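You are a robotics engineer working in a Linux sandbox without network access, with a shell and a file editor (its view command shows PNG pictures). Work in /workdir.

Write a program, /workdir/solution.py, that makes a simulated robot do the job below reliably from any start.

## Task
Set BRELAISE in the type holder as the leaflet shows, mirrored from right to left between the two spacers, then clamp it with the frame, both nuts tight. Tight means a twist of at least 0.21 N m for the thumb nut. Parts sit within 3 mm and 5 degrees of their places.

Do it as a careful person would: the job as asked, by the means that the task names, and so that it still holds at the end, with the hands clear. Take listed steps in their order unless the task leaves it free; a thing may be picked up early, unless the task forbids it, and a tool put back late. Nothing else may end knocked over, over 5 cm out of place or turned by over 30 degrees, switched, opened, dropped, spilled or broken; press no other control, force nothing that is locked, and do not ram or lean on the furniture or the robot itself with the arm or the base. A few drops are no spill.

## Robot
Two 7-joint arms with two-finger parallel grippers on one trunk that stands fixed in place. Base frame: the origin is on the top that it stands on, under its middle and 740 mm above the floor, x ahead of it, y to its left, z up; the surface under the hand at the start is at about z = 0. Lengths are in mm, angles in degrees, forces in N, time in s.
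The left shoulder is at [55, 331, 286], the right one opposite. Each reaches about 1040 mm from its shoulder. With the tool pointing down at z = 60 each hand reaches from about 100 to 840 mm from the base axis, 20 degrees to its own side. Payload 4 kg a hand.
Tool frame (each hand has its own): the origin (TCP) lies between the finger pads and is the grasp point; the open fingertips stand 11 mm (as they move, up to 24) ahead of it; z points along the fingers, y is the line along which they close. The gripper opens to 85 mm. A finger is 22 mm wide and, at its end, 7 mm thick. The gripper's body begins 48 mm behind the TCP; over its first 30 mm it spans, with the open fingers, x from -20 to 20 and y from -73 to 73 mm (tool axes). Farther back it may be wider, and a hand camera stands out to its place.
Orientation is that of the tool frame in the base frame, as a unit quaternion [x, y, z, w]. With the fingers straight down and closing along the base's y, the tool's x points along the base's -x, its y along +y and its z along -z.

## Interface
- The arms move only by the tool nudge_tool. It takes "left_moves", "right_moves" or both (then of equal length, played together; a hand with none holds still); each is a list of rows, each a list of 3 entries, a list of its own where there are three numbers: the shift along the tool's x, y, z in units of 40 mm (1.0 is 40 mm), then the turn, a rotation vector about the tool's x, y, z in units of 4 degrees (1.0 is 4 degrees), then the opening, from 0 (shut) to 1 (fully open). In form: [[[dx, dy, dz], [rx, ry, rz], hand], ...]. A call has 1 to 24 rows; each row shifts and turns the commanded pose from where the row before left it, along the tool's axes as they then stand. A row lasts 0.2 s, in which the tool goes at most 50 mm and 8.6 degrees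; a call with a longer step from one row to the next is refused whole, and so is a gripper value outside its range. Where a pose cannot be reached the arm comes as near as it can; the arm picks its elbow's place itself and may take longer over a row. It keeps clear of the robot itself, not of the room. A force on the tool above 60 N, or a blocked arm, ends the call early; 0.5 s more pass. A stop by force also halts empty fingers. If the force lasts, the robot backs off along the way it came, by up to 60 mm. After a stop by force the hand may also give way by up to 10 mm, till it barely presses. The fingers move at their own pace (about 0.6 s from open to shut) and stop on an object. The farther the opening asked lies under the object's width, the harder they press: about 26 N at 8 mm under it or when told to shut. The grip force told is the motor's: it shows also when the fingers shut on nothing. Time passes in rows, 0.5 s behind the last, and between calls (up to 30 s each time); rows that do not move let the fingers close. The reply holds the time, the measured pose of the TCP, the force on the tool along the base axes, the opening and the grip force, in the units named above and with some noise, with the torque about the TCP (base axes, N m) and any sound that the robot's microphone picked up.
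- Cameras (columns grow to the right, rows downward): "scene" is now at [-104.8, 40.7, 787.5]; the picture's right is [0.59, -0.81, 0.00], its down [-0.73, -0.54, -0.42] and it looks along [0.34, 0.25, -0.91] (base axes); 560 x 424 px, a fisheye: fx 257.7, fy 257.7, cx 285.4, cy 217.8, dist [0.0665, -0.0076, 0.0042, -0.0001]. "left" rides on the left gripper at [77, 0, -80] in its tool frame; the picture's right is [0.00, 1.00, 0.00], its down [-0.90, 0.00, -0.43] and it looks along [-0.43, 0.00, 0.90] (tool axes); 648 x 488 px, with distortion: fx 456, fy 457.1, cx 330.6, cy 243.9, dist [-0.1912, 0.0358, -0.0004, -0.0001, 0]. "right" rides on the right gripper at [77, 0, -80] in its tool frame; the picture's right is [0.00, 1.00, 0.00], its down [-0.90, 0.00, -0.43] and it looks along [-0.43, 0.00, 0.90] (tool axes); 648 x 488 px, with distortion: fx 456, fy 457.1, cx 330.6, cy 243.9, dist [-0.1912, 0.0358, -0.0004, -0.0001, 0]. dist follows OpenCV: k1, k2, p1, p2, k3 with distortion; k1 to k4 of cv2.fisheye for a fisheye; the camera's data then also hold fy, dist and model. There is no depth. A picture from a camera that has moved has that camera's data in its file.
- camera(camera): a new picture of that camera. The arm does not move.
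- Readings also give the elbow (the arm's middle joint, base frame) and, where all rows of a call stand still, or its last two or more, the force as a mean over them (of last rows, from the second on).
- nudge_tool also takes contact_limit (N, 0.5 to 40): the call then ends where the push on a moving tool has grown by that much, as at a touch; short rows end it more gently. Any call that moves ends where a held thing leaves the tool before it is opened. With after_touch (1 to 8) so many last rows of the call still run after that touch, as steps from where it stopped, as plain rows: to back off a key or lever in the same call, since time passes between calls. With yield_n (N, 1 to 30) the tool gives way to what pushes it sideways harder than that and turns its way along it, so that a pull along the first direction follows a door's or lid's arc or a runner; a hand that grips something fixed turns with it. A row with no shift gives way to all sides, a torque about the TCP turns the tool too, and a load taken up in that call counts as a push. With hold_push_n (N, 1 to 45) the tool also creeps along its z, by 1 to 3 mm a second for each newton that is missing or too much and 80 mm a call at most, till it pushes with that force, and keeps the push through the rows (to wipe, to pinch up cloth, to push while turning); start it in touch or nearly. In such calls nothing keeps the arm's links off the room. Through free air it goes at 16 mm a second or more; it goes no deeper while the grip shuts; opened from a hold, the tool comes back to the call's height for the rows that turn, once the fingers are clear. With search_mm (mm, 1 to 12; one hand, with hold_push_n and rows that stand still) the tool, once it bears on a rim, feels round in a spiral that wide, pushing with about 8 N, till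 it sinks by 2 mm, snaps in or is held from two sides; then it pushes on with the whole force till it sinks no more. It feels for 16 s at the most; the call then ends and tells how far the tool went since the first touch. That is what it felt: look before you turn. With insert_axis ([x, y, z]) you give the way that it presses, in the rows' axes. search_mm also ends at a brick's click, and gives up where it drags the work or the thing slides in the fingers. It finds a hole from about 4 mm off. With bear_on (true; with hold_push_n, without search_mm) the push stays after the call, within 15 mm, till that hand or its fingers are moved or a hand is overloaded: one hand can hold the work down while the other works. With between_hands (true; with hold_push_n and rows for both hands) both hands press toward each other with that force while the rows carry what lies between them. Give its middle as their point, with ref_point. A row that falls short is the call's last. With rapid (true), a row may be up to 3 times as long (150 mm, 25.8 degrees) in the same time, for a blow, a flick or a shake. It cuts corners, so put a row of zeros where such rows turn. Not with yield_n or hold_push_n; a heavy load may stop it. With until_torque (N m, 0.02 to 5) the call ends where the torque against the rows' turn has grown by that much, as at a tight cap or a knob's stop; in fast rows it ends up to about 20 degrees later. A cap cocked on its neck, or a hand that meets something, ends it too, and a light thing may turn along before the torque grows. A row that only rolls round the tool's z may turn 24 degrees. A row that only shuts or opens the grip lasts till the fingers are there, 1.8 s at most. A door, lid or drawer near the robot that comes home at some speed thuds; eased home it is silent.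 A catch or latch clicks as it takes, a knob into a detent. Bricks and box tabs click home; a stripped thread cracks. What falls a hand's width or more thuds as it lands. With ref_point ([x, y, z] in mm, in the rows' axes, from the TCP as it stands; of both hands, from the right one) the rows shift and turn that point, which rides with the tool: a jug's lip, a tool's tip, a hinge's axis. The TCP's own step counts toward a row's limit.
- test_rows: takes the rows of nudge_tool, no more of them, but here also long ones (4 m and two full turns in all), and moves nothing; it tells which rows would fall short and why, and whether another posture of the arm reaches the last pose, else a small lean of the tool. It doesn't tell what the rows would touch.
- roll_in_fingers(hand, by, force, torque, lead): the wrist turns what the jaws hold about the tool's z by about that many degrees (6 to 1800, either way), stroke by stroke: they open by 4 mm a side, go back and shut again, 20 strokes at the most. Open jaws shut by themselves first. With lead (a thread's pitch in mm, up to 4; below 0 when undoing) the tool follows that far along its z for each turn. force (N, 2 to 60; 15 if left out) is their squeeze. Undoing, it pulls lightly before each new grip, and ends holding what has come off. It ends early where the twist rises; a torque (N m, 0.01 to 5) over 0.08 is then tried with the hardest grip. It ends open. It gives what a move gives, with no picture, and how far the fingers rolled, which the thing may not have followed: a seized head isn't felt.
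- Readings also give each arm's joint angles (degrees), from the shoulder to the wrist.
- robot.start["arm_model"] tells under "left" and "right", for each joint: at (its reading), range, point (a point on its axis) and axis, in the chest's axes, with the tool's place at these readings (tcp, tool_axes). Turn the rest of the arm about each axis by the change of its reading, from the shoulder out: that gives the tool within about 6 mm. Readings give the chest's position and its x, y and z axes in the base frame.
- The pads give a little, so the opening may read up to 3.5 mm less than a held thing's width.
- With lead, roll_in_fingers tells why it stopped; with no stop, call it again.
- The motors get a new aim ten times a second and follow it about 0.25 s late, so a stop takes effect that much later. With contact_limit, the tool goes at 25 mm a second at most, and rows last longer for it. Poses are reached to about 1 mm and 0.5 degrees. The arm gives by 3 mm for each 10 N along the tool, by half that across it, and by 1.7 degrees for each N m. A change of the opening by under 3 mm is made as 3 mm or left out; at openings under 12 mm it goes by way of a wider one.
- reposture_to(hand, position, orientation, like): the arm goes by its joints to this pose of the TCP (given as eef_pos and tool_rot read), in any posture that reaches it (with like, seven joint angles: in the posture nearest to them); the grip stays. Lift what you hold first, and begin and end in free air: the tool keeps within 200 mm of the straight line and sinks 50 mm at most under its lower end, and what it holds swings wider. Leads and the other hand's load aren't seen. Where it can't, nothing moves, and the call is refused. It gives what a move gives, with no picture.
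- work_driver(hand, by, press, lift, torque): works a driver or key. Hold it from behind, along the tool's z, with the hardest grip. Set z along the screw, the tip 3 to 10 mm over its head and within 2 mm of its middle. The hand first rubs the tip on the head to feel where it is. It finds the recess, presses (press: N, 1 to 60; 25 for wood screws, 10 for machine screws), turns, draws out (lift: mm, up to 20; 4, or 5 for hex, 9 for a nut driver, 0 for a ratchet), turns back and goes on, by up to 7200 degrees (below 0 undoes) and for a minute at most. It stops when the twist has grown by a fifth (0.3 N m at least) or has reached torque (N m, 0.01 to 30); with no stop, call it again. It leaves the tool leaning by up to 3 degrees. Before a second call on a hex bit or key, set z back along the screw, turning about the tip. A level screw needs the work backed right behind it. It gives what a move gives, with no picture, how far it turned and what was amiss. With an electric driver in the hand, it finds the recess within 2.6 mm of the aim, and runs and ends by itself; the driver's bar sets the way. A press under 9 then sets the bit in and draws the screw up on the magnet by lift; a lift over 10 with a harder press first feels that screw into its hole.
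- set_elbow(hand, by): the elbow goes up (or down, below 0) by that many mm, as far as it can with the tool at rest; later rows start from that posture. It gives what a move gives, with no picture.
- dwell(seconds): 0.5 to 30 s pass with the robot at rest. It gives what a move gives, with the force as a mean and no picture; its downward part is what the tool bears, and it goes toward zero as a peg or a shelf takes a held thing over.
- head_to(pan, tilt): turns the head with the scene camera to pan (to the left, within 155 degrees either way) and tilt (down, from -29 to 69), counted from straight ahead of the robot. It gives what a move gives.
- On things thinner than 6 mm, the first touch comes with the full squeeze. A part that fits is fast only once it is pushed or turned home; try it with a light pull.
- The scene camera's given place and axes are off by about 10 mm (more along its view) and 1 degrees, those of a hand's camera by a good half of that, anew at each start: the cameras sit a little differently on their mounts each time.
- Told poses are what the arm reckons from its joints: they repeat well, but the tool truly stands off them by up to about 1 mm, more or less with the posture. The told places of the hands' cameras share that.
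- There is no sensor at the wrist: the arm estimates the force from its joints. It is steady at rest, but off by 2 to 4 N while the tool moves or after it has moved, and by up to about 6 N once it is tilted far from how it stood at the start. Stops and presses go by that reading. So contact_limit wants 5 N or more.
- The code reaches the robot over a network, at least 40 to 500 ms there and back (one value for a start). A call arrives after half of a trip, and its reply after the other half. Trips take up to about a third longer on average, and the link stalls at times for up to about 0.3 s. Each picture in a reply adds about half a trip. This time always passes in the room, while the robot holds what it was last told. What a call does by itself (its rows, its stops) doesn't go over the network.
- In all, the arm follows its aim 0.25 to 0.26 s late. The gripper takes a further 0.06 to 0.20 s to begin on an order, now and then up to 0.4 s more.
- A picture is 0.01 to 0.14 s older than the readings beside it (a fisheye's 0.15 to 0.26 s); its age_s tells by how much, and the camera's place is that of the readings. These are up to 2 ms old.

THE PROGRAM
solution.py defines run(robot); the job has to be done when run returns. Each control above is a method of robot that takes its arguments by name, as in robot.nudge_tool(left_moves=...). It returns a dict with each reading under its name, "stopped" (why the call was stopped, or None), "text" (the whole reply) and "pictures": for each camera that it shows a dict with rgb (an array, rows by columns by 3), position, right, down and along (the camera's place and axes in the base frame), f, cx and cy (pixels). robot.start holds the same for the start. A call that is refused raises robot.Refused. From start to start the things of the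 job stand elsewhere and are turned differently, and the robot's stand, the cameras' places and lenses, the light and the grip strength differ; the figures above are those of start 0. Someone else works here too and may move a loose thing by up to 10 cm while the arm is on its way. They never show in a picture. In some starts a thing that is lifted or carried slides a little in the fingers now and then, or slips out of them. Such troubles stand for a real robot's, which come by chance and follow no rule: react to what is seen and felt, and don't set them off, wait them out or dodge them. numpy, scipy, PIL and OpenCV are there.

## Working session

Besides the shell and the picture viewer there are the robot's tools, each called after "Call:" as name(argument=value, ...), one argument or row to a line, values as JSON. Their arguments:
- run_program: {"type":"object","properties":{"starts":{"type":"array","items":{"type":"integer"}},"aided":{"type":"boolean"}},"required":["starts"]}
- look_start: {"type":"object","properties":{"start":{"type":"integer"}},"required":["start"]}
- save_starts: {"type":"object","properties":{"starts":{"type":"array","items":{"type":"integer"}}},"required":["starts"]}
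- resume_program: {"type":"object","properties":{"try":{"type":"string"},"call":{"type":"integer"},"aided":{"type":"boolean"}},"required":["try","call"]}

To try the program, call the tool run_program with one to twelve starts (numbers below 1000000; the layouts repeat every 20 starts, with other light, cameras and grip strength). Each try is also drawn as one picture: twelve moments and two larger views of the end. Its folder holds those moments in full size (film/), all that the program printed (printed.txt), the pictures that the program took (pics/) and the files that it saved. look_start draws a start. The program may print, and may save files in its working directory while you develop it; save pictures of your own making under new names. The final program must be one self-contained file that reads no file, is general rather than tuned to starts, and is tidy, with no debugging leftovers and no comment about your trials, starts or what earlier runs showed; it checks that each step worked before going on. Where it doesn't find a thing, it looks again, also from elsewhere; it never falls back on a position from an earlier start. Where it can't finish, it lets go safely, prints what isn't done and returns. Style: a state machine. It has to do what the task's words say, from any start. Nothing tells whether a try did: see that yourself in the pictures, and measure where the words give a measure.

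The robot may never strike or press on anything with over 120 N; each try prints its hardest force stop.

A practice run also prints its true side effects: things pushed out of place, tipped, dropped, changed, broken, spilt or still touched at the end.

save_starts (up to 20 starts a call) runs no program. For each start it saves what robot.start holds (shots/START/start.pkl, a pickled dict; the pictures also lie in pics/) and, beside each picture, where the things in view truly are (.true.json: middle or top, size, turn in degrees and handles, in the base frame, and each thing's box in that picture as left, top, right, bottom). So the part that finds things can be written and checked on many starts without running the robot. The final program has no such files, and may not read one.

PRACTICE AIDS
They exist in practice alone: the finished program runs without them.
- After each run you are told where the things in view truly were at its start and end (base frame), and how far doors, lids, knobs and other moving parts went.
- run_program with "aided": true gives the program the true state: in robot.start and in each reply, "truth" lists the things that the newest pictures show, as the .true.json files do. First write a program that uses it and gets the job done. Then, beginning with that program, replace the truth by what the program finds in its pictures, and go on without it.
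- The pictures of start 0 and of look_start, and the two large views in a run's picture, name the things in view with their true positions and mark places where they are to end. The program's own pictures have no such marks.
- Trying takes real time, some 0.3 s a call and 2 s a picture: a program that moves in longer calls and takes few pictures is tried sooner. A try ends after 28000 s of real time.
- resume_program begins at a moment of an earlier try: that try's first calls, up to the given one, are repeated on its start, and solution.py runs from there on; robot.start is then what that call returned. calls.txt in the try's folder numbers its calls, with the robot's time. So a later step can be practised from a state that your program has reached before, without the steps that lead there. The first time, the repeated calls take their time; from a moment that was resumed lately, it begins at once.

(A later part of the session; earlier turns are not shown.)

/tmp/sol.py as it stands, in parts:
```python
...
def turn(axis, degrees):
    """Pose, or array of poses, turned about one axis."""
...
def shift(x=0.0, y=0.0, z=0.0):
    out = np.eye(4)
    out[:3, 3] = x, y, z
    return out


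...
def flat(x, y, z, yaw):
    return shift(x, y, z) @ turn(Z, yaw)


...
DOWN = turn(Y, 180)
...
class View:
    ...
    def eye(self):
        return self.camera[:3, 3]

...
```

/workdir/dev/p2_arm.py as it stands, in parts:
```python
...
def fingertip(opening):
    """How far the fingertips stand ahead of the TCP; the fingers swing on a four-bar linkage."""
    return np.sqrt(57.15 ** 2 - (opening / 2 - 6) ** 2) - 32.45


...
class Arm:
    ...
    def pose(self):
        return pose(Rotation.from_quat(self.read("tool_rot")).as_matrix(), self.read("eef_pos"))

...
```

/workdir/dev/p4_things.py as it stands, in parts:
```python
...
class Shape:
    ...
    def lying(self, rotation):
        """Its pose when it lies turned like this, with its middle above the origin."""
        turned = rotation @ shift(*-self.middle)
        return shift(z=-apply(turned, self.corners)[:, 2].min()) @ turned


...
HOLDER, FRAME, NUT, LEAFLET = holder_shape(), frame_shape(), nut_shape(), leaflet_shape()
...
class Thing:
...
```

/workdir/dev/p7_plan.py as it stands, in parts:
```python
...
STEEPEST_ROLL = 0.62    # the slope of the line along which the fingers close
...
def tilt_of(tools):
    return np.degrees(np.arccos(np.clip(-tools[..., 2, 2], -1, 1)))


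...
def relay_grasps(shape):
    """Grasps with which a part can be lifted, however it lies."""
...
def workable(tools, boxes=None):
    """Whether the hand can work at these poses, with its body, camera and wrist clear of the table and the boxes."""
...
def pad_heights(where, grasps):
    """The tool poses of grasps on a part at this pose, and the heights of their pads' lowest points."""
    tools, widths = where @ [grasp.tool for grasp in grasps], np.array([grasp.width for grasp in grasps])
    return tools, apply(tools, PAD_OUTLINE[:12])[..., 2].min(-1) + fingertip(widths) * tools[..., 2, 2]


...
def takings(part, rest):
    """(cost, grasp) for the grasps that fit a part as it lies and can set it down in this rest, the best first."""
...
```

```bash
cd /workdir/dev; cat ld.py; cat resume.sh; cat inject.py; cat twist.py; cat dbg.py dbg2.py
```

```text
"""offline loader for dbg pickles"""
import sys, glob, pickle, os
import numpy as np, cv2
_src=''.join(open('/workdir/dev/'+f).read()+'\n' for f in os.environ.get('PARTS','p0_head.py p1_geom.py p2_arm.py p3_cam.py p4_things.py p5_see.py p6_bench.py p7_plan.py').split())
exec(compile(_src,'parts','exec'))
np.set_printoptions(suppress=True,linewidth=200,precision=2)
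def rundir(s):
    for pre in ('008','009','010'):
        d='/workdir/runs/%s_start%d'%(pre,s)
        if os.path.isdir(d): return d
def loadp(f):
    p=pickle.load(open(f,'rb')); p['rgb']=cv2.imdecode(p['rgb'],1); p['file']=f; p['cam']=f[:-4].split('_')[-1]; return p
def pics(d):
    if isinstance(d,int): d=rundir(d)
    return [loadp(f) for f in sorted(glob.glob(d+'/p[0-9]*.pkl'))]
def truth(ps,s=None):
    out=[]
    L=[t for p in ps for t in (p.get('truth') or [])]
    if s is not None: L+=[t for f in glob.glob('/workdir/shots/%d/pics/*.true.json'%s) for t in _tj(f)]
    for t in L:
        if not any(o['name']==t['name'] and norm(np.array(o['centre'])-t['centre'])<6 for o in out): out.append(t)
    return out
def _tj(f):
    import json
    j=json.load(open(f)); return j if isinstance(j,list) else j.get('things',[])
def mkview(p,ps=None):
    if p['cam']=='scene': return View(p,told_pose(p))
    h=p['cam']; told,mount,cal=(ps[-1] if ps else p)['extra'][h]
    c=HandCamera.__new__(HandCamera); c.told,c.mount,c.calibrated=told,mount,cal
    first=[q for q in (ps or [p]) if q['cam']==h][:2]; c.white=table_colour(first[0]['rgb'][60:300,160:480].reshape(-1,3))
    if not cal and ps:
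        c.calibrate([(q,q['reading'][h+'_gripper_width']) for q in first]); ps[-1]['extra'][h]=(told,c.mount,c.calibrated)
    r=p['reading']; T=pose(Rotation.from_quat(r[h+'_tool_rot']).as_matrix(),r[h+'_eef_pos'])
    return c.view(p,T,r[h+'_gripper_width'])
def save(f,im): cv2.imwrite(f,np.ascontiguousarray(im[...,::-1]) if im.ndim==3 else im)
def tile(ims,cols):
    h=max(i.shape[0] for i in ims); w=max(i.shape[1] for i in ims); rows=-(-len(ims)//cols)
    o=np.zeros((rows*h,cols*w,3),np.uint8)
    for k,i in enumerate(ims):
        if i.ndim==2: i=np.dstack([i]*3)
        o[k//cols*h:k//cols*h+i.shape[0],k%cols*w:k%cols*w+i.shape[1]]=i
    return o

def draw(v,things,im=None,col=(0,255,0),k=1):
    im=cv2.resize(v.rgb,None,fx=k,fy=k,interpolation=cv2.INTER_CUBIC) if im is None else im
    for t in things:
        for x,y in (v.project(apply(t.pose,seen_edges(v,t.shape,t.pose)[:,:3]))+.5)*k-.5: cv2.circle(im,(int(round(x)),int(round(y))),0 if k<2 else 1,col,-1)
    return im

class FakeLink:
    def __init__(s,reading): s.reading=reading
_ST={}
def arms_at(p,s):
    if s not in _ST: _ST[s]=pickle.load(open('/workdir/shots/%d/start.pkl'%(s%20),'rb'))
    link=FakeLink(_ST[s]); A={h:Arm(link,h) for h in ('left','right')}; A['left'].other=A['right']; A['right'].other=A['left']; link.reading=p['reading']
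    for a in A.values(): a.aim=a.pose()
    return A

def shape_of(n,w):
    for s in [*LETTERS.values(),SPACER,*UNREAD,HOLDER,FRAME,NUT,LEAFLET,TYPE_TRAY,CLAMP_TRAY,CLOTH_TRAY]:
        if s.name==n and (w is None or s.width==w): return s
def th(t): return Thing(shape_of(t[0],t[1]),*t[2:])
def state(f,s=None):
    """(picture, view, bench, held, arms) as they were just before picture f was taken in"""
    p=loadp(f) if isinstance(f,str) else f; e=p['extra']; h=p['cam']; s=int(p['file'].split('_start')[1].split('/')[0].split('_')[0]) if s is None else s
    A=arms_at(p,s)
    for n,a in A.items(): a.camera.told,a.camera.mount,a.camera.calibrated,a.camera.white=e['cams'][n]
    a=A[h]; v=a.camera.view(p,a.pose(),a.width()); v.hide_capsules(a.body()+a.other.capsules())
    B=e['bench']; b=Bench(B['table'],[th(t) for t in B['large']]); b.large={t.shape:t for t in map(th,B['large'])}; b.rough={shape_of(k,None):m for k,m in B['rough'].items()}
    b.loose=[th(t) for t in B['loose']]; b.mounted=[th(t) for t in B['mounted']]; b.row_proved=B.get('proved',len(b.mounted)>=10)
    return p,v,b,e['held'] and th(e['held']),A
def pk(run,n): return min(glob.glob('/workdir/runs/%s/p0*.pkl'%run),key=lambda f:abs(int(f.split('/p')[-1][:4])-n-.1))
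def show(run,ns,out='/tmp/a.png',k=1,cols=2,crop=None,over=True):
    ims=[]
    if os.path.exists(out): os.remove(out)
    for n in ns:
        p,v,b,held,A=state(pk(run,n)); im=draw(v,[],k=k)
        if over:
            im=draw(v,b.large.values(),im,(255,0,255),k); im=draw(v,b.loose+b.on_holder(),im,k=k)
            if held: im=draw(v,[Thing(held.shape,v.tool@held.pose)],im,(255,0,0),k)
        if crop: im=im[crop[1]*k:crop[3]*k,crop[0]*k:crop[2]*k].copy()
        cv2.putText(im,str(n),(3,14),0,.5,(255,255,0),1); ims.append(im)
    save(out,tile(ims,cols))

def true_things(p):
    out=[]
    for t in p.get('truth') or []:
        out.append(t)
    return out
class _U(pickle.Unpickler):
    def persistent_load(s,k):
        if k[0]=='shape': return shape_of(k[1],k[2])
        if k[0]=='cls': return globals().get(k[1]) or type(k[1],(),{})
        if k[0]=='link': return s.link
        return None
def job(run,n,name=None):
    """the job's snapshot nearest to call n"""
    fs=glob.glob('/workdir/runs/%s/s*_%s.st'%(run,name or '*')); f=min(fs,key=lambda f:abs(int(f.split('/')[-1][1:5])-n))
    u=_U(open(f,'rb')); u.link=FakeLink(loadp(pk(run,int(f.split('/')[-1][1:5])))['reading']); return u.load()
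def desc(t): return '%s%g[%.0f %.0f %.0f]t%.0f y%.0f%s'%(t.shape.name,t.shape.width,*t.middle(),np.degrees(np.arccos(np.clip(t.pose[2,2],-1,1))),yaw_of(t.pose),'?'*t.guessed)
def tru(run,n,word=''):
    p=loadp(pk(run,n)); return [(q['name'][:9],q['centre'],q.get('tilt')) for q in p['truth'] if word in q['name'] and (word or q.get('tilt',0)>3)]
#!/bin/bash
# resume.sh RUN CALL STATE [extra.py]  -> solution.py that goes on from that snapshot
cd /workdir/dev
python - "$1" "$2" "$3" > /tmp/res.py <<'P'
import sys,base64,zlib
run,n,st=sys.argv[1:4]
d=base64.b64encode(zlib.compress(open('/workdir/runs/%s/s%04d_%s.st'%(run,int(n),st),'rb').read())).decode()
print('''
def run(robot):
    _N[0]=%s; j=_load(robot,%r); j.link=j.hands.link
    if '_exp' in globals(): return _exp(j)
    j.run(State.%s)
'''%(n,d,st.upper()))
P
[ "$4" != "" ] && cat $4 >> /tmp/res.py
./build.sh dbg /tmp/res.py

_RNG=[None]; _DROPS=[0]; _ARMED=[None]
_PROB=0.22; _MOST=4
_go=Hands.go
def _g(self,tool,arm=None):
    if _RNG[0] is None: _RNG[0]=np.random.default_rng(int(abs(self.bench.holder.pose[0,3])*1000)%100000)
    import inspect as _in
    who=_in.stack()[1].function
    if self.held and who in ('set_block','start_nut','lay_frame') and _DROPS[0]<_MOST+2*(who!='set_block') and _RNG[0].random()<_PROB*(1+(who!='set_block')):
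        _ARMED[0]=float(np.clip(_RNG[0].random()*2.2-1.1,0,1)); _DROPS[0]+=1
    try: return _go(self,tool,arm)
    finally: _ARMED[0]=None
Hands.go=_g
_fo=Arm.follow
def _f(self,poses,**k):
    if _ARMED[0] is None or len(poses)<5: return _fo(self,poses,**k)
    n=int(_ARMED[0]*len(poses)); _ARMED[0]=None; poses=list(poses)+[poses[-1]]*3
    if n==0: poses=[self.aim]*3
    if n>18: _fo(self,poses[:n-6]); poses=poses[n-6:]; n=6
    rows=self.rows(poses[:n+3])
    for r in rows[n:]: r[2]=min((self.width()+8)/85,1)
    P('!! INJECT drop')
    self.link.call('nudge_tool',**{self.name+'_moves':rows}); self.aim=poses[:n+3][-1]; _fo(self,[self.aim]*4)
    return 'injected drop'
Arm.follow=_f

_fin=Job.finish
def _finish(self):
    if self.step==len(STEPS) and not self.given_up:
      try:
        hands,bench=self.hands,self.bench
        for step in (11,12):
            arm,tool=self.planner.roller(bench.on_holder()[step].pose,hands.arm); hands.engage(arm); arm.opening=42
            hands.go(shift(z=HOVER)@tool); arm.move(shift(z=22)@tool,step=14); arm.line(tool,step=5,contact_limit=10); arm.grip(0); arm.follow([arm.aim]*3)
            p0=arm.pose(); t0=arm.read('ft_torque')[2]; out=[]
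            for k in range(12):
                arm.follow([arm.aim@turn(Z,0.5)]+[arm.aim@turn(Z,0.5)]*2)
                out.append('%.1f:%.2f'%(untwist(inv(p0)@arm.pose())[5],arm.read('ft_torque')[2]-t0))
                if abs(arm.read('ft_torque')[2]-t0)>0.55: break
            P('TWIST',' '.join(out)); hands.release(9)
      except Trouble as e: P('TWIST failed',e)
    return _fin(self)
Job.finish=_finish
import pickle as _pk, time as _tm
_LOG=open('log.txt','w'); _T0=_tm.time()
np.set_printoptions(suppress=True,linewidth=200,precision=2)
def P(*a): print('%4d'%(_tm.time()-_T0),*a,file=_LOG,flush=True)
_call=Link.call
_N=[0]
def _dcall(self,control,**k):
    _N[0]+=1
    try: r=_call(self,control,**k)
    except Exception as e:
        P('#%d'%_N[0],control,'REFUSED',e); raise
    if control=='camera':
        p=dict(r['pictures'][k['camera']]); p['truth']=r.get('truth'); p['reading']={a:b for a,b in self.reading.items() if a not in ('pictures','text','truth','arm_model')}
        p['rgb']=cv2.imencode('.png',np.ascontiguousarray(p['rgb']))[1]
        p['extra']=_EXTRA()
        _pk.dump(p,open('p%04d_%s.pkl'%(_N[0],k['camera']),'wb')); P('#%d'%_N[0],'camera',k['camera'])
    elif 'clock' in r:
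        h=k.get('hand') or ('left' if 'left_moves' in k else 'right')
        ex=[l for l in r['text'].split('\n') if not l.startswith(('stops so far','left_','right_','chest','head','clock','right joints','left joints'))]
        P('#%d'%_N[0],'t%.0f'%r['clock'],control.split('_')[0],h[0],len(k.get(h+'_moves',[])),{a:b for a,b in k.items() if a not in ('hand','position','orientation','like',h+'_moves')} or '',r[h+'_eef_pos'],'F',r[h+'_ft_force'],'w',r[h+'_gripper_width'],'J',[int(v) for v in r[h+'_joint angles']],('STOP '+str(r['stopped'])) if r['stopped'] else '',ex or '')
    return r
Link.call=_dcall
def _EXTRA(): return None

_JOB=[None]
_init=Job.__init__
def _i(self,robot):
    _init(self,robot); _JOB[0]=self
Job.__init__=_i
def _snap():
    j=_JOB[0]; b=j.bench
    th=lambda t:(t.shape.name,t.shape.width,t.pose,t.doubt,t.guessed)
    return dict(cams={a.name:(a.camera.told,a.camera.mount,a.camera.calibrated,a.camera.white) for a in j.hands.arms},
        held=j.hands.held and th(j.hands.held),
        bench=b and dict(table=b.table,large=[th(t) for t in b.large.values()],loose=[th(t) for t in b.loose],mounted=[th(t) for t in b.mounted],proved=b.row_proved,rough={k.name:v for k,v in b.rough.items()}))
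_EXTRA=_snap
def _wrap(name):
    f=getattr(Job,name)
    def g(self):
        P('==',name.upper(),'step',self.step,'@%d'%_N[0]); _save(self,name)
        try: r=f(self)
        except Exception as e:
            P('!!',type(e).__name__,e)
            if not isinstance(e,Trouble):
                import traceback; P(traceback.format_exc())
            raise
        if r is State.APPROACH:
            m=self.move; P('   move',m.arm.name,m.part.shape.name,m.part.middle(),'yaw %.0f'%yaw_of(m.part.pose),'mounts',m.mounts,'tilt %.0f open %.0f cost %.0f'%(tilt_of(m.tool()),m.opening,m.cost))
        return r
    setattr(Job,name,g)
for _s in State:
    if hasattr(Job,_s.name.lower()): _wrap(_s.name.lower())
_obs=Hands.observe
def _o(self,*a,**k):
    h0=self.held; H0=self.bench.holder.pose; v=_obs(self,*a,**k)
    d=untwist(inv(H0)@self.bench.holder.pose)
    P('   holder',self.bench.holder.pose[:2,3],'%.2f'%yaw_of(self.bench.holder.pose),'d',d[[0,1,5]],'LOST'*bool(self.bench.holder.doubt),'loose',''.join((t.shape.name[0] if t.upright() else '('+t.shape.name[0]+')')+'?'*t.guessed for t in self.bench.loose),'h%d'%len(self.bench.hints),
      *(('held d',untwist(inv(shift(*apply(h0.pose,[h0.shape.middle])[0]))@self.held.pose@inv(h0.pose)@shift(*apply(h0.pose,[h0.shape.middle])[0]))) if h0 and self.held else ()))
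    return v
Hands.observe=_o
_miss=Hands.miss
def _m(self,w):
    r=_miss(self,w); P('   miss',r,'aim-pose',self.arm.aim[:3,3]-self.arm.pose()[:3,3]); return r
Hands.miss=_m
_sm=Bench.see_mounted
def _s2(self,v,i):
    r=_sm(self,v,i); P('   mounted',self.mounted[i].shape.name,np.round(untwist(inv(place_of(i).pose)@self.mounted[i].pose),1) if r else 'NO'); return r
Bench.see_mounted=_s2
_cal=HandCamera.calibrate
def _c(self,shots):
    r=_cal(self,shots); P('   calib',r,untwist(inv(self.told)@self.mount),self.white); return r
HandCamera.calibrate=_c
import io as _io, base64 as _b64, zlib as _zl
_SH={(s.name,s.width):s for s in [*LETTERS.values(),SPACER,*UNREAD,HOLDER,FRAME,NUT,LEAFLET,TYPE_TRAY,CLAMP_TRAY,CLOTH_TRAY]}
class _Pk(_pk.Pickler):
    def persistent_id(s,o):
        j=_JOB[0]
        if o is j.robot: return ('robot',)
        if o is j.hands.link: return ('link',)
        if isinstance(o,Shape): return ('shape',o.name,o.width)
        if isinstance(o,State): return ('state',o.name)
        if isinstance(o,type) and globals().get(o.__name__) is o and o.__module__==Job.__module__: return ('cls',o.__name__)
def _save(job,name):
    with open('s%04d_%s.st'%(_N[0],name),'wb') as f: _Pk(f).dump(job)
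def _load(robot,data):
    link=Link(robot)
    class U(_pk.Unpickler):
        def persistent_load(s,k): return {'robot':lambda:robot,'link':lambda:link,'shape':lambda:_SH[k[1:]],'state':lambda:State[k[1]],'cls':lambda:globals()[k[1]]}[k[0]]()
    j=U(_io.BytesIO(_zl.decompress(_b64.b64decode(data)))).load(); _JOB[0]=j; return j

def _desc(t): return '%s%g [%.0f %.0f %.0f] tilt %.0f'%(t.shape.name,t.shape.width,*t.middle(),np.degrees(np.arccos(np.clip(t.pose[2,2],-1,1))))
_TRUTH=[[]]
_pic=Link.picture
def _p2(self,camera):
    r=self.call("camera",camera=camera); _TRUTH[0]=(r.get('truth') or [])+_TRUTH[0][:80]; return r["pictures"][camera]
Link.picture=_p2
_idf=identify
def identify(views,shapes,places,spread,others):
    t0=_tm.time(); r=_idf(views,shapes,places,spread,others); c=r.middle() if r else np.mean(places,0)
    tr=[q for q in _TRUTH[0] if any(w in q['name'] for w in ('block','spacer','nut')) and norm((c-q['centre'])[:2])<(12 if r else 25)][:1]
    P('   identify',len(places),np.round(np.mean(places,0)),'->',r and _desc(r),'TRUE',[(q['name'][:8],q['centre'],q['tilt']) for q in tr],'%.0fs'%(_tm.time()-t0)); return r
identify=identify
```

```bash
cd /workdir/dev; cat > /tmp/t1.py <<'E'
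from t_plan import *
part=Thing(NUT,flat(500,0,0,0)@NUT.lying(turn(X,180)))
grasps=relay_grasps(NUT)
tools,heights=pad_heights(part.pose,grasps)
w=workable(tools); us=np.flatnonzero(w&(heights>1.1)&(np.abs(tools[:,2,1])<STEEPEST_ROLL))
print(len(grasps),len(us))
for t in sorted(set(np.round(tilt_of(tools[w])))): 
    m=w&(np.round(tilt_of(tools))==t); print(t,m.sum(),np.round(heights[m].max(),1),np.round(heights[m].min(),1))
print(len(takings(part,np.eye(4))))
tk=takings(part,np.eye(4))
for c,g in tk[:5]:
    print(c,tilt_of(part.pose@g.tool))
# max workable tilt by height for camera up / down
for z in (5,10,20):
  for s in (1,-1):
    print(z,s,[t for t in range(0,90,2) if workable((shift(z=z)@turn(Y,s*t)@DOWN@shift(z=-fingertip(28)))[None])[0]][-1])
E
python /tmp/t1.py; cat p2_arm.py | sed -n 1,110p
```

```text
# ---------------------------------------------------------------------------------------------
# The arms: shape, reach and motion
# ---------------------------------------------------------------------------------------------

FULL_OPENING = 85.0
JOINT_LIMITS = np.array([160, 120, 175, 141.5, 150, 112, 158])
STRAIGHTEST_ELBOW = 24
BODY_MARGIN = 12.5
MAST = [((0, 0, 0), (0, 0, 12), 45), ((-25, 0, 85), (35, 0, 85), 28), ((0, 0, 100), (-160, 0, 750), 28)]


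class Trouble(Exception):
    """A step did not work out as planned."""


def fingertip(opening):
    """How far the fingertips stand ahead of the TCP; the fingers swing on a four-bar linkage."""
    return np.sqrt(57.15 ** 2 - (opening / 2 - 6) ** 2) - 32.45


@lru_cache(256)
def hand_spheres(opening):
    """The hand as spheres (x, y, z, radius, margin) in the tool frame."""
    tip, half = fingertip(opening), opening / 2
    finger = [(x, half + 3.2, tip - back, 3.3, 0) for x in (-7.7, -2.6, 2.6, 7.7) for back in (8, 14, 22, 33)]
    finger += [(x, half + 3.2, tip - 3.3, 3.3, 0) for x in (-6.4, 0, 6.4)]
    finger += [(x, half + y, tip - back, 1, 0) for x in (-10, 10) for y in (1, 5.5) for back in (4.5, 9, 15)]
    finger += [(x, half + 8.5, tip - back, 5.5, 0) for x in (-2.5, 2.5) for back in (11, 19, 28)]
    finger += [(x, half + 7, tip - 44, 9, 1) for x in (-11, 11)]
    finger += [(x, half + 23, tip - 48, 10, 1) for x in (-5, 5)]
    finger += [(0, 50 + 0.15 * opening, back, 13, 1) for back in (-48, -68, -88)] + [(0, 20, -62, 22, 1)]
    finger = np.array(finger)
    body = [(0, 0, -105, 40, 0), (0, 0, -140, 41, 0), (-36, -13, -87, 18, 0), (-36, 13, -87, 18, 0), (81, 0, -89, 22, 4)]
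    body += [(54, y, -148, 19, 1) for y in (-30, 0, 30)]
    return np.vstack([finger, finger * [1, -1, 1, 1, 1], body])


class Arm:
    """One arm. Plans keep the elbow straight above the line from shoulder to wrist."""

    def __init__(self, link, name):
        self.link, self.name = link, name
        start = link.reading
        model = start["arm_model"][name]
        point = np.array(model["point"] + [model["tcp"]]) + start["chest position"]
        axis = np.array(model["axis"])
        self.shoulder = np.array([*point[0, :2], point[1, 2]])
        links = [(point[end] - point[end - 2]) @ axis[end - 1] for end in (3, 5, 7)]
        self.upper, self.fore, self.hand = np.abs(links)
        self.sign = np.ones(7)
        self.sign[::2] = np.sign([axis[0, 2], *links])
        self.side = np.sign(self.shoulder[1])
        self.aim = self.pose()
        self.opening = FULL_OPENING
        self.camera = HandCamera(start["pictures"][name], self.aim)
        self.load = None
        self.parking = shift(*self.shoulder[:2]) @ turn(Z, 80 * self.side) @ flat(380, 0, 300, 180) @ DOWN
        self.parked = False
        self.other = None

    def read(self, what):
        return np.array(self.link.reading[f"{self.name}_{what}"], float)

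    def pose(self):
        return pose(Rotation.from_quat(self.read("tool_rot")).as_matrix(), self.read("eef_pos"))

    def angles(self):
        return self.read("joint angles") * self.sign

    def width(self):
        return float(self.read("gripper_width"))

    def forward(self, angles):
        """Elbow, wrist and tool pose at these joint angles."""
        a = np.moveaxis(angles, -1, 0)
        elbow = shift(*self.shoulder) @ turn(Z, a[0]) @ turn(Y, a[1]) @ shift(z=self.upper)
        wrist = elbow @ turn(Z, a[2]) @ turn(Y, a[3]) @ shift(z=self.fore)
        tool = wrist @ turn(Z, a[4]) @ turn(Y, a[5]) @ turn(Z, a[6] + 180) @ shift(z=self.hand)
        return elbow[..., :3, 3], wrist[..., :3, 3], tool

    def inverse(self, tools, like=None):
        """Joint angles for tool poses, and whether they lie well within the joints' ranges."""
        tools = np.asarray(tools)
        reach = tools[..., :3, 3] - self.hand * tools[..., :3, 2] - self.shoulder
        bend = np.arccos(np.clip(((reach ** 2).sum(-1) - self.upper ** 2 - self.fore ** 2)
                                 / (2 * self.upper * self.fore), -1, 1))
        lean = (np.arctan2(norm(reach[..., :2], axis=-1), reach[..., 2])
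                - np.arctan2(self.fore * np.sin(bend), self.upper + self.fore * np.cos(bend)))
        a1, a2, a4 = np.degrees([np.arctan2(reach[..., 1], reach[..., 0]), lean, bend])
        rest = turn(Y, -a2 - a4) @ turn(Z, -a1) @ tools @ turn(Z, 180)
        a5, a6, a7 = np.degrees([np.arctan2(rest[..., 1, 2], rest[..., 0, 2]),
                                 np.arccos(np.clip(rest[..., 2, 2], -1, 1)),
                                 np.arctan2(rest[..., 2, 1], -rest[..., 2, 0])])
        plain = np.stack([a1, a2, 0 * a1, a4, a5, a6, a7], -1)
        flipped = np.stack([a1, a2, 0 * a1, a4, wrap(a5 + 180), -a6, wrap(a7 + 180)], -1)
        if like is None:
            flip = np.abs(a5) > 90
        else:
            flip = np.abs(flipped - like).sum(-1) < np.abs(plain - like).sum(-1)
        angles = np.where(flip[..., None], flipped, plain)
        fits = (np.abs(angles) <= JOINT_LIMITS).all(-1) & (a4 > STRAIGHTEST_ELBOW)
        return angles, fits & (norm(reach[..., :2], axis=-1) > 110)

    def reaches(self, stroke):
        """Whether the arm can follow strokes (..., poses, 4, 4) in one posture; also the first angles."""
        angles, fits = self.inverse(stroke)
        smooth = np.ptp(angles, axis=-2).max(-1) < 50
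        handy = (np.abs(angles[..., 4]) < 82) & (np.abs(angles[..., 5]) > 10)
        return (fits & handy).all(-1) & smooth, angles[..., 0, :]
Traceback (most recent call last):
  File "/tmp/t1.py", line 1, in <module>
    from t_plan import *
ModuleNotFoundError: No module named 't_plan'
```

```bash
cd /workdir/dev; python - < /tmp/t1.py
```

```text
7776 576
0.0 216 4.0 -1.0
10.0 432 3.8 -2.8
20.0 432 3.4 -4.7
30.0 432 3.0 -6.3
40.0 432 2.5 -7.8
50.0 216 1.8 -9.0
60.0 216 1.2 -10.0
0
5 1 62
5 -1 44
10 1 62
10 -1 46
20 1 62
20 -1 50
```

```bash
cd /workdir/dev; cat p5_see.py
```

```text
# ---------------------------------------------------------------------------------------------
# Finding things in pictures
# ---------------------------------------------------------------------------------------------

LEVEL = np.eye(3)[:2]
FAR_SIGHT = 450
ARM_ERROR = 0.3     # how far the true places of two views may stand off the told ones
first_of = itemgetter(0)


def seen_edges(view, shape, where, others=None):
    """Those of a shape's edge points that neither it nor other things hide from the camera."""
    edges = shape.edges[~shape.solid.hides(shape.edges[:, :3], apply(inv(where), [view.eye])[0])]
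    if others is not None:
        edges = edges[~others.hides(apply(where, edges[:, :3]), view.eye)]
    return edges


def edge_scores(view, shape, poses, offsets, axes, step, others):
    """For each pose and each offset along the axes, how plainly the picture shows the shape's edges there."""
    worth = view.worth(round(1.2 * step * view.scale(apply(poses[0], [shape.middle])[0])) / 2)
    rows, columns = view.hidden.shape
    scores = np.zeros((len(poses), len(offsets)))
    for k, where in enumerate(poses):
        edges = placed(where, seen_edges(view, shape, where, others))
        if len(edges) < 10:
            continue
        pixels, ahead, *moved = view.project(edges[:, :3] + np.stack(np.broadcast_arrays(0, edges[:, 3:], *axes)))
        side = np.rint(np.arctan2(*(ahead - pixels).T * [[1], [-1]]) * 8 / np.pi).astype(int) % 8
        column, row = np.rint(pixels + np.tensordot(offsets, moved - pixels, 1)).astype(int).transpose(2, 0, 1)
        scores[k] = worth[side, np.clip(row, 0, rows - 1) * columns + np.clip(column, 0, columns - 1)].mean(1)
    return scores


def search(views, shape, poses, radius, step, axes=LEVEL, others=None):
    """Score and pose of the best match with the edges in one or more views, of poses shifted along the axes."""
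    ticks = np.arange(-(radius // step), radius // step + 1) * step
    offsets = np.array([offset for offset in product(ticks, repeat=len(axes)) if norm(offset) <= radius])
    scores = np.mean([edge_scores(view, shape, poses, offsets, axes, step, others) for view in np.atleast_1d(views)], 0)
    best, offset = np.unravel_index(scores.argmax(), scores.shape)
    return scores.max(), shift(*offsets[offset] @ axes) @ poses[best]


def turned(thing, angles, axis=Z, axes=np.eye(4)):
    """The poses of a thing turned about its middle."""
    pivot = pose(axes[:3, :3], thing.middle())
    return pivot @ turn(axis, angles) @ inv(pivot) @ thing.pose


def refine(views, thing, reach, prior, others=None, axes=np.eye(4)):
    """The thing with its edges fitted to one or more views, and the fit. `reach` is in millimetres."""
    views = np.atleast_1d(views)
    pivot = pose(axes[:3, :3], thing.middle())
    start = inv(pivot) @ thing.pose
    edges = [seen_edges(view, thing.shape, thing.pose, others) for view in views]
    if sum(map(len, edges)) < 10:
        return thing, Fit(np.zeros(6), 0.0, 0, np.array(prior))

    def model(values):
        errors = np.r_[0, 0, 0, values[6:]].reshape(-1, 3)
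        return [(view, placed(shift(*error) @ pivot @ twist(values) @ start, seen))
                for view, seen, error in zip(views, edges, errors)]

    first = max(2.0, reach * views[0].scale(thing.middle()))
    fit = fit_edges(model, [*prior] + [ARM_ERROR] * 3 * (len(views) - 1),
                    np.geomspace(first, 1.5, 3 + (first > 5)).tolist() + [1.5])
    return replace(thing, pose=pivot @ twist(fit.values) @ start), fit


def silhouette(view, thing):
    """The thing with only those of its edges that bound it in the picture."""
    points = apply(thing.pose, thing.shape.edges[:, :3])
    outer = view.at(cv2.erode(view.cover(points), np.ones((5, 5), np.uint8)), view.project(points)) == 0
    return Thing(replace(thing.shape, edges=thing.shape.edges[outer]), thing.pose)


def on_level(shift_by, turn_by, rise=0.1, tilt=0.1):
    """Prior for a thing that stands level."""
    return [shift_by, shift_by, rise, tilt, tilt, turn_by]


def blobs(mask, least):
    """The pixels (column, row) of each patch of a mask, the largest first."""
    count, labels, stats, _ = cv2.connectedComponentsWithStats(mask.astype(np.uint8))
    order = 1 + np.argsort(-stats[1:, cv2.CC_STAT_AREA])
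    return [np.argwhere(labels == k)[:, ::-1] for k in order if stats[k, cv2.CC_STAT_AREA] >= least]


def morph(mask, kind, size):
    spot = cv2.getStructuringElement(cv2.MORPH_ELLIPSE, (int(size) | 1,) * 2)
    return cv2.morphologyEx(mask.astype(np.uint8), kind, spot) > 0


def rectangle(points):
    """Level pose (x along the longer side), length and width of the least rectangle round points."""
    (x, y), (length, width), yaw = cv2.minAreaRect(np.float32(points[:, :2]))
    return flat(x, y, 0, yaw + 90 * (width > length)), max(length, width), min(length, width)


PATCH = 14
PATCH_CELLS = np.array([cell for cell in product(range(-PATCH, PATCH + 1), repeat=2) if norm(cell) <= PATCH])


def glyph_template(letter, points, blur):
    """Weights that correlate a picture's values at points of the letter's plane, and their mask."""
    width = GLYPHS[letter][0]
    mask = (np.abs(points[..., 0]) < width / 2 - 0.6) & (np.abs(points[..., 1]) < HEAD / 2 - 1.4)
    ink = sample(cv2.GaussianBlur(glyph_image(letter), (0, 0), 10 * blur), 10 * points + 200) * mask
    weights = (ink - ink.sum(-1, keepdims=True) / mask.sum(-1, keepdims=True)) * mask
    return np.float32(weights / norm(weights, axis=-1, keepdims=True)), np.float32(mask)


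def correlate(values, weights, mask):
    spread = (values ** 2) @ mask.T - (values @ mask.T) ** 2 / mask.sum(-1)
    return values @ weights.T / np.sqrt(np.maximum(spread, 0) + 0.06 ** 2 * mask.sum(-1))


@lru_cache(None)
def glyph_bank():
    """Every letter at every turn, as templates on a patch of 1 mm cells."""
    kinds, weights, masks = [], [], []
    for name, shape in LETTERS.items():
        yaws = np.arange(0, shape.period, 10)
        template = glyph_template(name, apply(turn(Z, -yaws), np.c_[PATCH_CELLS, 0 * PATCH_CELLS[:, 0]])[..., :2], 0.7)
        kinds += [(name, yaw) for yaw in yaws]
        weights.append(template[0])
        masks.append(template[1])
    return kinds, np.vstack(weights), np.vstack(masks)


def legibility(view, thing):
    """How well the picture shows this block's letter at this pose, up to 1."""
    points = np.array(list(product(np.arange(-11, 11.1, 0.5), repeat=2)))
    where = apply(thing.pose, np.c_[points, np.full(len(points), RELIEF)])
    pixels = view.project(where)
    weights, mask = glyph_template(thing.shape.name, points, 0.9 / view.scale(thing.middle()))
    if view.shows(pixels)[mask > 0].mean() < 0.93:
        return 0.0
    return float(correlate(sample(view.balanced[..., 1], pixels)[None], weights[None], mask[None])[0, 0])


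def glyph_matches(view, plane, cells):
    """Likely letters centred on cells (mm) of a plane: for each place, the best few with their poses."""
    low, high = cells.min(0) - PATCH, cells.max(0) + PATCH
    x, y = np.meshgrid(np.arange(low[0], high[0] + 1), np.arange(low[1], high[1] + 1), indexing="ij")
    pixels = view.project(apply(plane, np.c_[x.ravel(), y.ravel(), np.zeros(x.size)]))
    smooth = cv2.GaussianBlur(view.balanced[..., 1], (0, 0), 0.3 * view.scale(plane[:3, 3]))
    image = sample(smooth, pixels).reshape(x.shape)
    around = cells[:, None] - low + PATCH_CELLS
    kinds, weights, masks = glyph_bank()
    score = correlate(image[around[..., 0], around[..., 1]], weights, masks)
    places = []
    while score.max() > 0.62:
        away = norm(cells - cells[score.max(1).argmax()], axis=1)
        near, options = np.where((away < 8)[:, None], score, 0), {}
        for kind in np.argsort(-near.max(0))[:30]:
            name, yaw = kinds[kind]
            if near[:, kind].max() > near.max() - 0.2 and name not in options:
                options[name] = Thing(LETTERS[name], plane @ flat(*cells[near[:, kind].argmax()], -RELIEF, yaw))
        places.append(list(options.values()))
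        score[away < 12] = 0
    return places


def read_letters(view, floor_at):
    """The upright letter blocks in view."""
    found, height = [], RELIEF + TRAY_FLOOR / 2
    size = 9 * view.focal[0] / view.eye[2]
    for pixels in blobs(morph(morph(view.colours["brass"], cv2.MORPH_OPEN, 3), cv2.MORPH_DILATE, size), 4 * size ** 2):
        ground = view.ground(pixels, height)
        ground = ground[norm(ground - view.eye, axis=1) < FAR_SIGHT]
        if len(ground) < 100:
            continue
        plane = shift(*ground.mean(0))
        cells = np.unique(np.rint(ground - plane[:3, 3])[:, :2].astype(int), axis=0)
        for options in glyph_matches(view, plane, cells):
            fitted = []
            for thing in options:
                top = apply(thing.pose, [(0, 0, RELIEF)])[0]
                thing.pose = shift(*view.ground(view.project(top), floor_at(top) + RELIEF)[0] - top) @ thing.pose
                fitted.append(refine(view, thing, 1.2, on_level(2, 8))[0])
            thing = max(fitted, key=lambda option: legibility(view, option))
            around = view.project(apply(thing.pose, ring(0, RELIEF, 15, 24)[:, :3]))
            if legibility(view, thing) > 0.82 and view.shows(around).all():
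                found.append(thing)
    return found


def fit_region(view, shape, colour, height, near, radius):
    """Pose of a level rectangular thing that covers most of a colour and least of the bare table."""
    size = np.ptp(shape.corners, axis=0)[:2]
    cell = 2.5
    ticks = np.arange(-1, 1, cell / (radius + norm(size) / 2)) * (radius + norm(size) / 2)
    grid = np.stack([*np.meshgrid(ticks, ticks), np.full((len(ticks),) * 2, height)], -1)
    bare = view.colours["mat"] | view.colours["blue" if colour != "blue" else "table"]
    worth = view.colours[colour] - 1.0 * bare - 0.3 * view.colours["table"] - 0.01 * (view.hidden == 0)
    image = np.float32(view.at(worth, view.project(grid + [*near[:2], 0])))
    beyond = norm(grid[..., :2], axis=-1) > radius
    best = (0.0, None)
    for yaw in range(0, 180, 2):
        spin = cv2.getRotationMatrix2D((len(ticks) / 2,) * 2, yaw, 1)
        score = cv2.blur(cv2.warpAffine(image, spin, image.shape), tuple(np.rint(size / cell).astype(int)))
        row, column = np.unravel_index(np.where(beyond, -1, score).argmax(), score.shape)
        if score[row, column] > best[0]:
            best = (score[row, column], Thing(shape, flat(*near[:2], 0, yaw) @ shift(ticks[column], ticks[row])))
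    return best


def find_holder(view, mask):
    """Score and pose of the holder, found by its orange handle within a mask."""
    best = (0.0, None)
    least = 250 * (view.focal[0] / view.eye[2]) ** 2
    for patch in blobs(morph(view.colours["orange"] & mask, cv2.MORPH_CLOSE, 5), least)[:14]:
        handle, length, _ = rectangle(view.ground(patch, HANDLE_HEIGHT))
        for side in (-90, 90) if abs(length - 67) < 3 + 4 / view.scale(handle[:3, 3]) else ():
            poses = handle @ turn(Z, side + np.arange(-15, 15.1, 0.75)) @ shift(y=-HANDLE_PLACE)
            score, where = search(view, HOLDER, poses, 3.5, 1.1)
            best = max(best, (score, Thing(HOLDER, where)), key=first_of)
    return best


def find_leaflet(view):
    printed = (cv2.blur(np.minimum(view.steps.max(0) * 2, 1), (25, 25)) > 0.5)
    paper = printed & (cv2.blur(view.balanced[..., 0], (25, 25)) > 0.75)
    best = (0.1, None)
    for x, y in product(range(400, 720, 70), range(-700, 701, 70)):
        if view.at(paper, view.project([x - 25, y, 130])):
            poses = [flat(x, y, 0, yaw) for yaw in range(-126, -53, 6)]
            rough = Thing(LEAFLET, search(view, LEAFLET, poses, 52, 10)[1])
            score, where = search(view, LEAFLET, turned(rough, range(-4, 5, 2)), 12, 4)
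            best = max(best, (score, Thing(LEAFLET, where)), key=first_of)
    if best[1]:
        where = refine(view, best[1], 8, on_level(15, 3, 8, 0.7))[0].pose
        return Thing(LEAFLET, flat(*where[:2, 3], 0, yaw_of(where)))
    return None


def read_scene(view):
    """The table's outline and the large things on it, roughly, from the head's picture."""
    near = view.project(list(product(range(-40, 620, 12), range(-420, 421, 12), [0])))
    view.white = np.float32(table_colour(sample(view.rgb, near[view.shows(near)])))
    leaflet = find_leaflet(view)
    if leaflet:
        view.hide(apply(leaflet.pose, LEAFLET.edges[:, :3]), 2)
    bare = [view.ground(patch, 0)[:, :2]
            for patch in blobs(morph(view.colours["table"] | view.colours["mat"], cv2.MORPH_OPEN, 7), 150)]
    bare = np.vstack([patch for patch in bare if (np.abs(patch - [250, 0]) < [300, 520]).all(1).any()])
    table = cv2.convexHull(np.float32(bare[(np.abs(bare - [300, 0]) < [480, 950]).all(1)]))[:, 0]
    on_table = view.cover(np.c_[table, 0 * table[:, 0]], 4) > 0

    def places(colour, height, least):
        mask = morph(morph(view.colours[colour] & on_table, cv2.MORPH_OPEN, 3), cv2.MORPH_CLOSE, 9)
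        return [view.ground(patch, height).mean(0) for patch in blobs(mask, least)]

    found = [leaflet, find_holder(view, on_table)[1]]
    found += [fit_region(view, CLOTH_TRAY, "pink", 30, place, 110)[1] for place in places("pink", 30, 40)[:1]]
    trays, frames = places("blue", 8, 400)[:2], places("red", 22, 50)[:1]
    for place in trays:
        shape = CLAMP_TRAY if any(norm(place - frame) < 130 for frame in frames) else TYPE_TRAY
        found.append(fit_region(view, shape, "blue", 8, place, 70)[1])
    return table, [thing for thing in found if thing]


BLOCK_RESTS = [np.eye(4), turn(Y, 90), turn(X, END_LEAN), turn(X, 180)]
RIM_LEAN = turn(X, 21)  # a block with one end on a rim
NUT_RESTS = [np.eye(4), turn(Y, 90), turn(Y, 180)]


def leanings(shape):
    """Turns that, together with a turn about the vertical, bring a part near any attitude."""
    if shape is NUT:
        return turn(Y, range(15, 166, 15))
    return [turn(Y, tilt) @ turn(Z, side) for tilt in range(18, 180, 18)
            for side in np.linspace(0, 180, int(10 * np.sin(np.radians(tilt))), endpoint=False)]


def odd_patches(view, known):
    """The pixels of patches, about a block in size, that stand out from what lies round them."""
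    scale = view.focal[0] / view.eye[2]
    small = cv2.resize(np.uint8(np.clip(150 * view.balanced ** 0.7, 0, 255)), None, fx=0.25, fy=0.25,
                       interpolation=cv2.INTER_AREA)
    around = cv2.resize(cv2.medianBlur(small, int(19 * scale) | 1), view.hidden.shape[::-1])
    odd = np.abs(150 * view.balanced ** 0.7 - around).max(2) > 16
    odd &= ~view.colours["blue"] & ~view.colours["mat"] & (view.hidden == 0) & (known == 0)
    odd = morph(morph(odd, cv2.MORPH_CLOSE, 3), cv2.MORPH_OPEN, 6 * scale)
    return blobs(odd, 110 * scale ** 2)


def part_like(view, patch):
    """Whether a patch lies wholly in the picture and has the size and colour of a small part."""
    size = np.ptp(view.ground(patch, 14), axis=0).max()
    cut_off = view.at(cv2.dilate(view.hidden, np.ones((7, 7), np.uint8)), patch).any()
    return 18 < size < 60 and not cut_off and view.at(view.colours["pink"] | view.colours["red"], patch).mean() < 0.3


def colour_share(views, thing, colour):
    """The share of a thing's outline that has this colour."""
    covers = [view.cover(thing.corners()) * (view.hidden == 0) for view in views]
    return sum((cover * view.colours[colour]).sum() for view, cover in zip(views, covers)) / (1 + np.sum(covers))


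def right_colour(views, thing):
    if thing.shape is NUT:
        return colour_share(views, thing, "black") > 0.4
    return (colour_share(views, thing, "brass") > 0.2) != (thing.shape is SPACER)


def likely_parts(views, shapes, places, spread, others, leaning=False):
    """Parts that the views may show near these places of a floor, each with its fit, the plainest first."""
    rough = []
    for shape, place in product(shapes, places):
        rests = NUT_RESTS if shape is NUT else BLOCK_RESTS + [RIM_LEAN] * (len(views) > 1)
        for rest in leanings(shape) if leaning else rests:
            yaws = range(0, 360 if abs(rest[2, 2]) < 0.99 else shape.period, 15 if leaning else 12)
            poses = shift(*place) @ shift(z=6 * leaning) @ turn(Z, yaws) @ shape.lying(rest)
            score, where = search(views, shape, poses, spread, 2.0 + leaning, np.eye(3)[:2 + leaning], others)
            rough.append((score, Thing(shape, where)))
    fitted = []
    for _, thing in sorted(rough, key=first_of)[-4 * len(views):]:
        if leaning:
            prior = [3, 3, 3, 10, 10, 10]
            thing = refine(views, thing, 3.5, prior, others)[0]
        else:
            prior = on_level(2, 8, 0.1 + 0.9 * (len(views) > 1)) if thing.upright() else on_level(2, 8, 0.8, 4)
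        thing, fit = refine(views, thing, 2, prior, others)
        points = apply(thing.pose, thing.shape.edges[:, :3])
        if right_colour(views, thing) and np.minimum(others.distance(points), points[:, 2]).min() > -3:
            usual = thing.shape is SPACER and thing.upright()
            fitted.append((plainness(views, thing, others) + 0.03 * usual - 0.06 * leaning, thing, fit))
    return sorted(fitted, key=first_of, reverse=True)


def guess(view, patch, floor_at, others):
    """The nut, spacer or unread block that a patch of one view seems to show, or None."""
    if view.at(view.colours["pink"] | view.colours["red"], patch).mean() > 0.3:
        return None
    ground = view.ground(patch, 14)
    middle = ground.mean(0)
    shapes = UNREAD if view.at(view.colours["brass"], patch).mean() > 0.3 else [SPACER, NUT]
    spread = np.clip(np.ptp(ground, axis=0).max() / 2 - 6, 9, 24)
    for score, thing, fit in likely_parts([view], shapes, [(*middle[:2], floor_at(middle))], spread, others):
        cover = view.cover(thing.corners(), 1)
        fills = view.at(cover, patch).sum() / cover.sum()
        if (score > 0.22 and fit.matched > 0.55 and fills > 0.38 and clear_of_borders(view, thing)
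                and enclosed(view, thing, others)):
            return replace(thing, guessed=True)
    return None


def identify(views, shapes, places, spread, others):
    """The part that several views agree on near one of these places, or None."""
    options = likely_parts(views, shapes, places, spread, others)
    score, thing, _ = options[0] if options else (0, Thing(shapes[len(shapes) // 3], shift(*places[0])), None)
    if score < 0.3 and (score > 0.14 or thing.shape in UNREAD):
        place = min(places, key=lambda place: norm(place - thing.middle() + [0, 0, 12]))
        options += likely_parts(views, [thing.shape], [place], spread, others, leaning=True)
    options = [(score, thing) for score, thing, fit in options if score > 0.21 and fit.matched > 0.48 and fit.shown > 60]
    thing = max(options, key=first_of, default=(0, None))[1]
    for floor in {place[2] for place in places} if thing and thing.upright() else ():
        if abs(floor - thing.pose[2, 3]) < 3:
            thing.pose = flat(*thing.middle()[:2], floor, yaw_of(thing.pose))
    return thing


def centred(in_hand, planned):
    """A part's pose in the tool frame once the jaws have squared it up."""
    x, _, z, _, pitch, _ = untwist(in_hand @ inv(planned))
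    return shift(x, 0, z) @ turn(Y, pitch) @ planned


def slide_frame(view, frame, reach):
    """The frame, shifted along its length to where the picture shows its ends, its window and its holes."""
    poses = [frame.pose @ shift(x) for x in np.arange(-reach, reach, 0.7)]
    return Thing(FRAME, search(view.only("red"), FRAME_ENDS, poses, 0, 0.7)[1])


def see_held(view, held):
    """The held part with its pose in the tool frame fitted to the picture, or None if it doesn't show.

    The frame may slide and turn in the fingers. Of a small part only the way down can be told.
    """
    expected = Thing(held.shape, view.tool @ held.pose)
    if held.shape is FRAME:
        poses = turned(expected, range(-30, 31, 3), Y, view.tool)
        slid = search(view, FRAME, poses, 9, 0.6, view.tool[:3, [X, Z]].T)[1]
        priors = [1, 0.3, 0.3, 0.4, 0.3, 0.4], [2, 0.3, 2, 0.4, 3, 0.4]
    else:
        slid = search(view, held.shape, [shift(z=-2.5) @ expected.pose], 4, 0.4, np.eye(3)[2:])[1]
        priors = [[0.1, 0.3, 0.1, 0.4, 0.1, 0.4]] * 2
    (kept, close), (moved, free) = (refine(view, Thing(held.shape, where), 1.0, prior, axes=view.tool)
                                    for where, prior in zip((expected.pose, slid), priors))
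    seen, fit = (moved, free) if free.matched > close.matched + 0.1 else (kept, close)
    if held.shape is FRAME:
        seen, fit = refine(view, slide_frame(view, seen, 14), 1.0, priors[0], axes=view.tool)
    return Thing(held.shape, inv(view.tool) @ seen.pose) if fit.matched > 0.45 else None


def clear_of_borders(view, thing):
    return not (view.cover(thing.corners(), 2) & view.hidden).any()


def enclosed(view, thing, others):
    """Whether the picture shows edges on every side of a thing."""
    edges = placed(thing.pose, seen_edges(view, silhouette(view, thing).shape, thing.pose, others))
    pixels, _, step = find_edges(view, edges, 1.5)
    sector = (np.arctan2(*(pixels - view.project(thing.middle())).T) * 3 / np.pi % 6).astype(int)
    return len(edges) > 10 and all((step[sector == k] > 4).mean() > 0.3 for k in range(6) if (sector == k).sum() > 2)


def plainness(views, thing, others=None):
    return search(views, thing.shape, [thing.pose], 0, 0.1, others=others)[0]


def in_view(view, thing, others=None):
    """The share of a thing's near side that the picture shows."""
    whole = seen_edges(view, thing.shape, thing.pose)
    points = apply(thing.pose, seen_edges(view, thing.shape, thing.pose, others)[:, :3])
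    return view.shows(view.project(points)).sum() / max(len(whole), 1)
```

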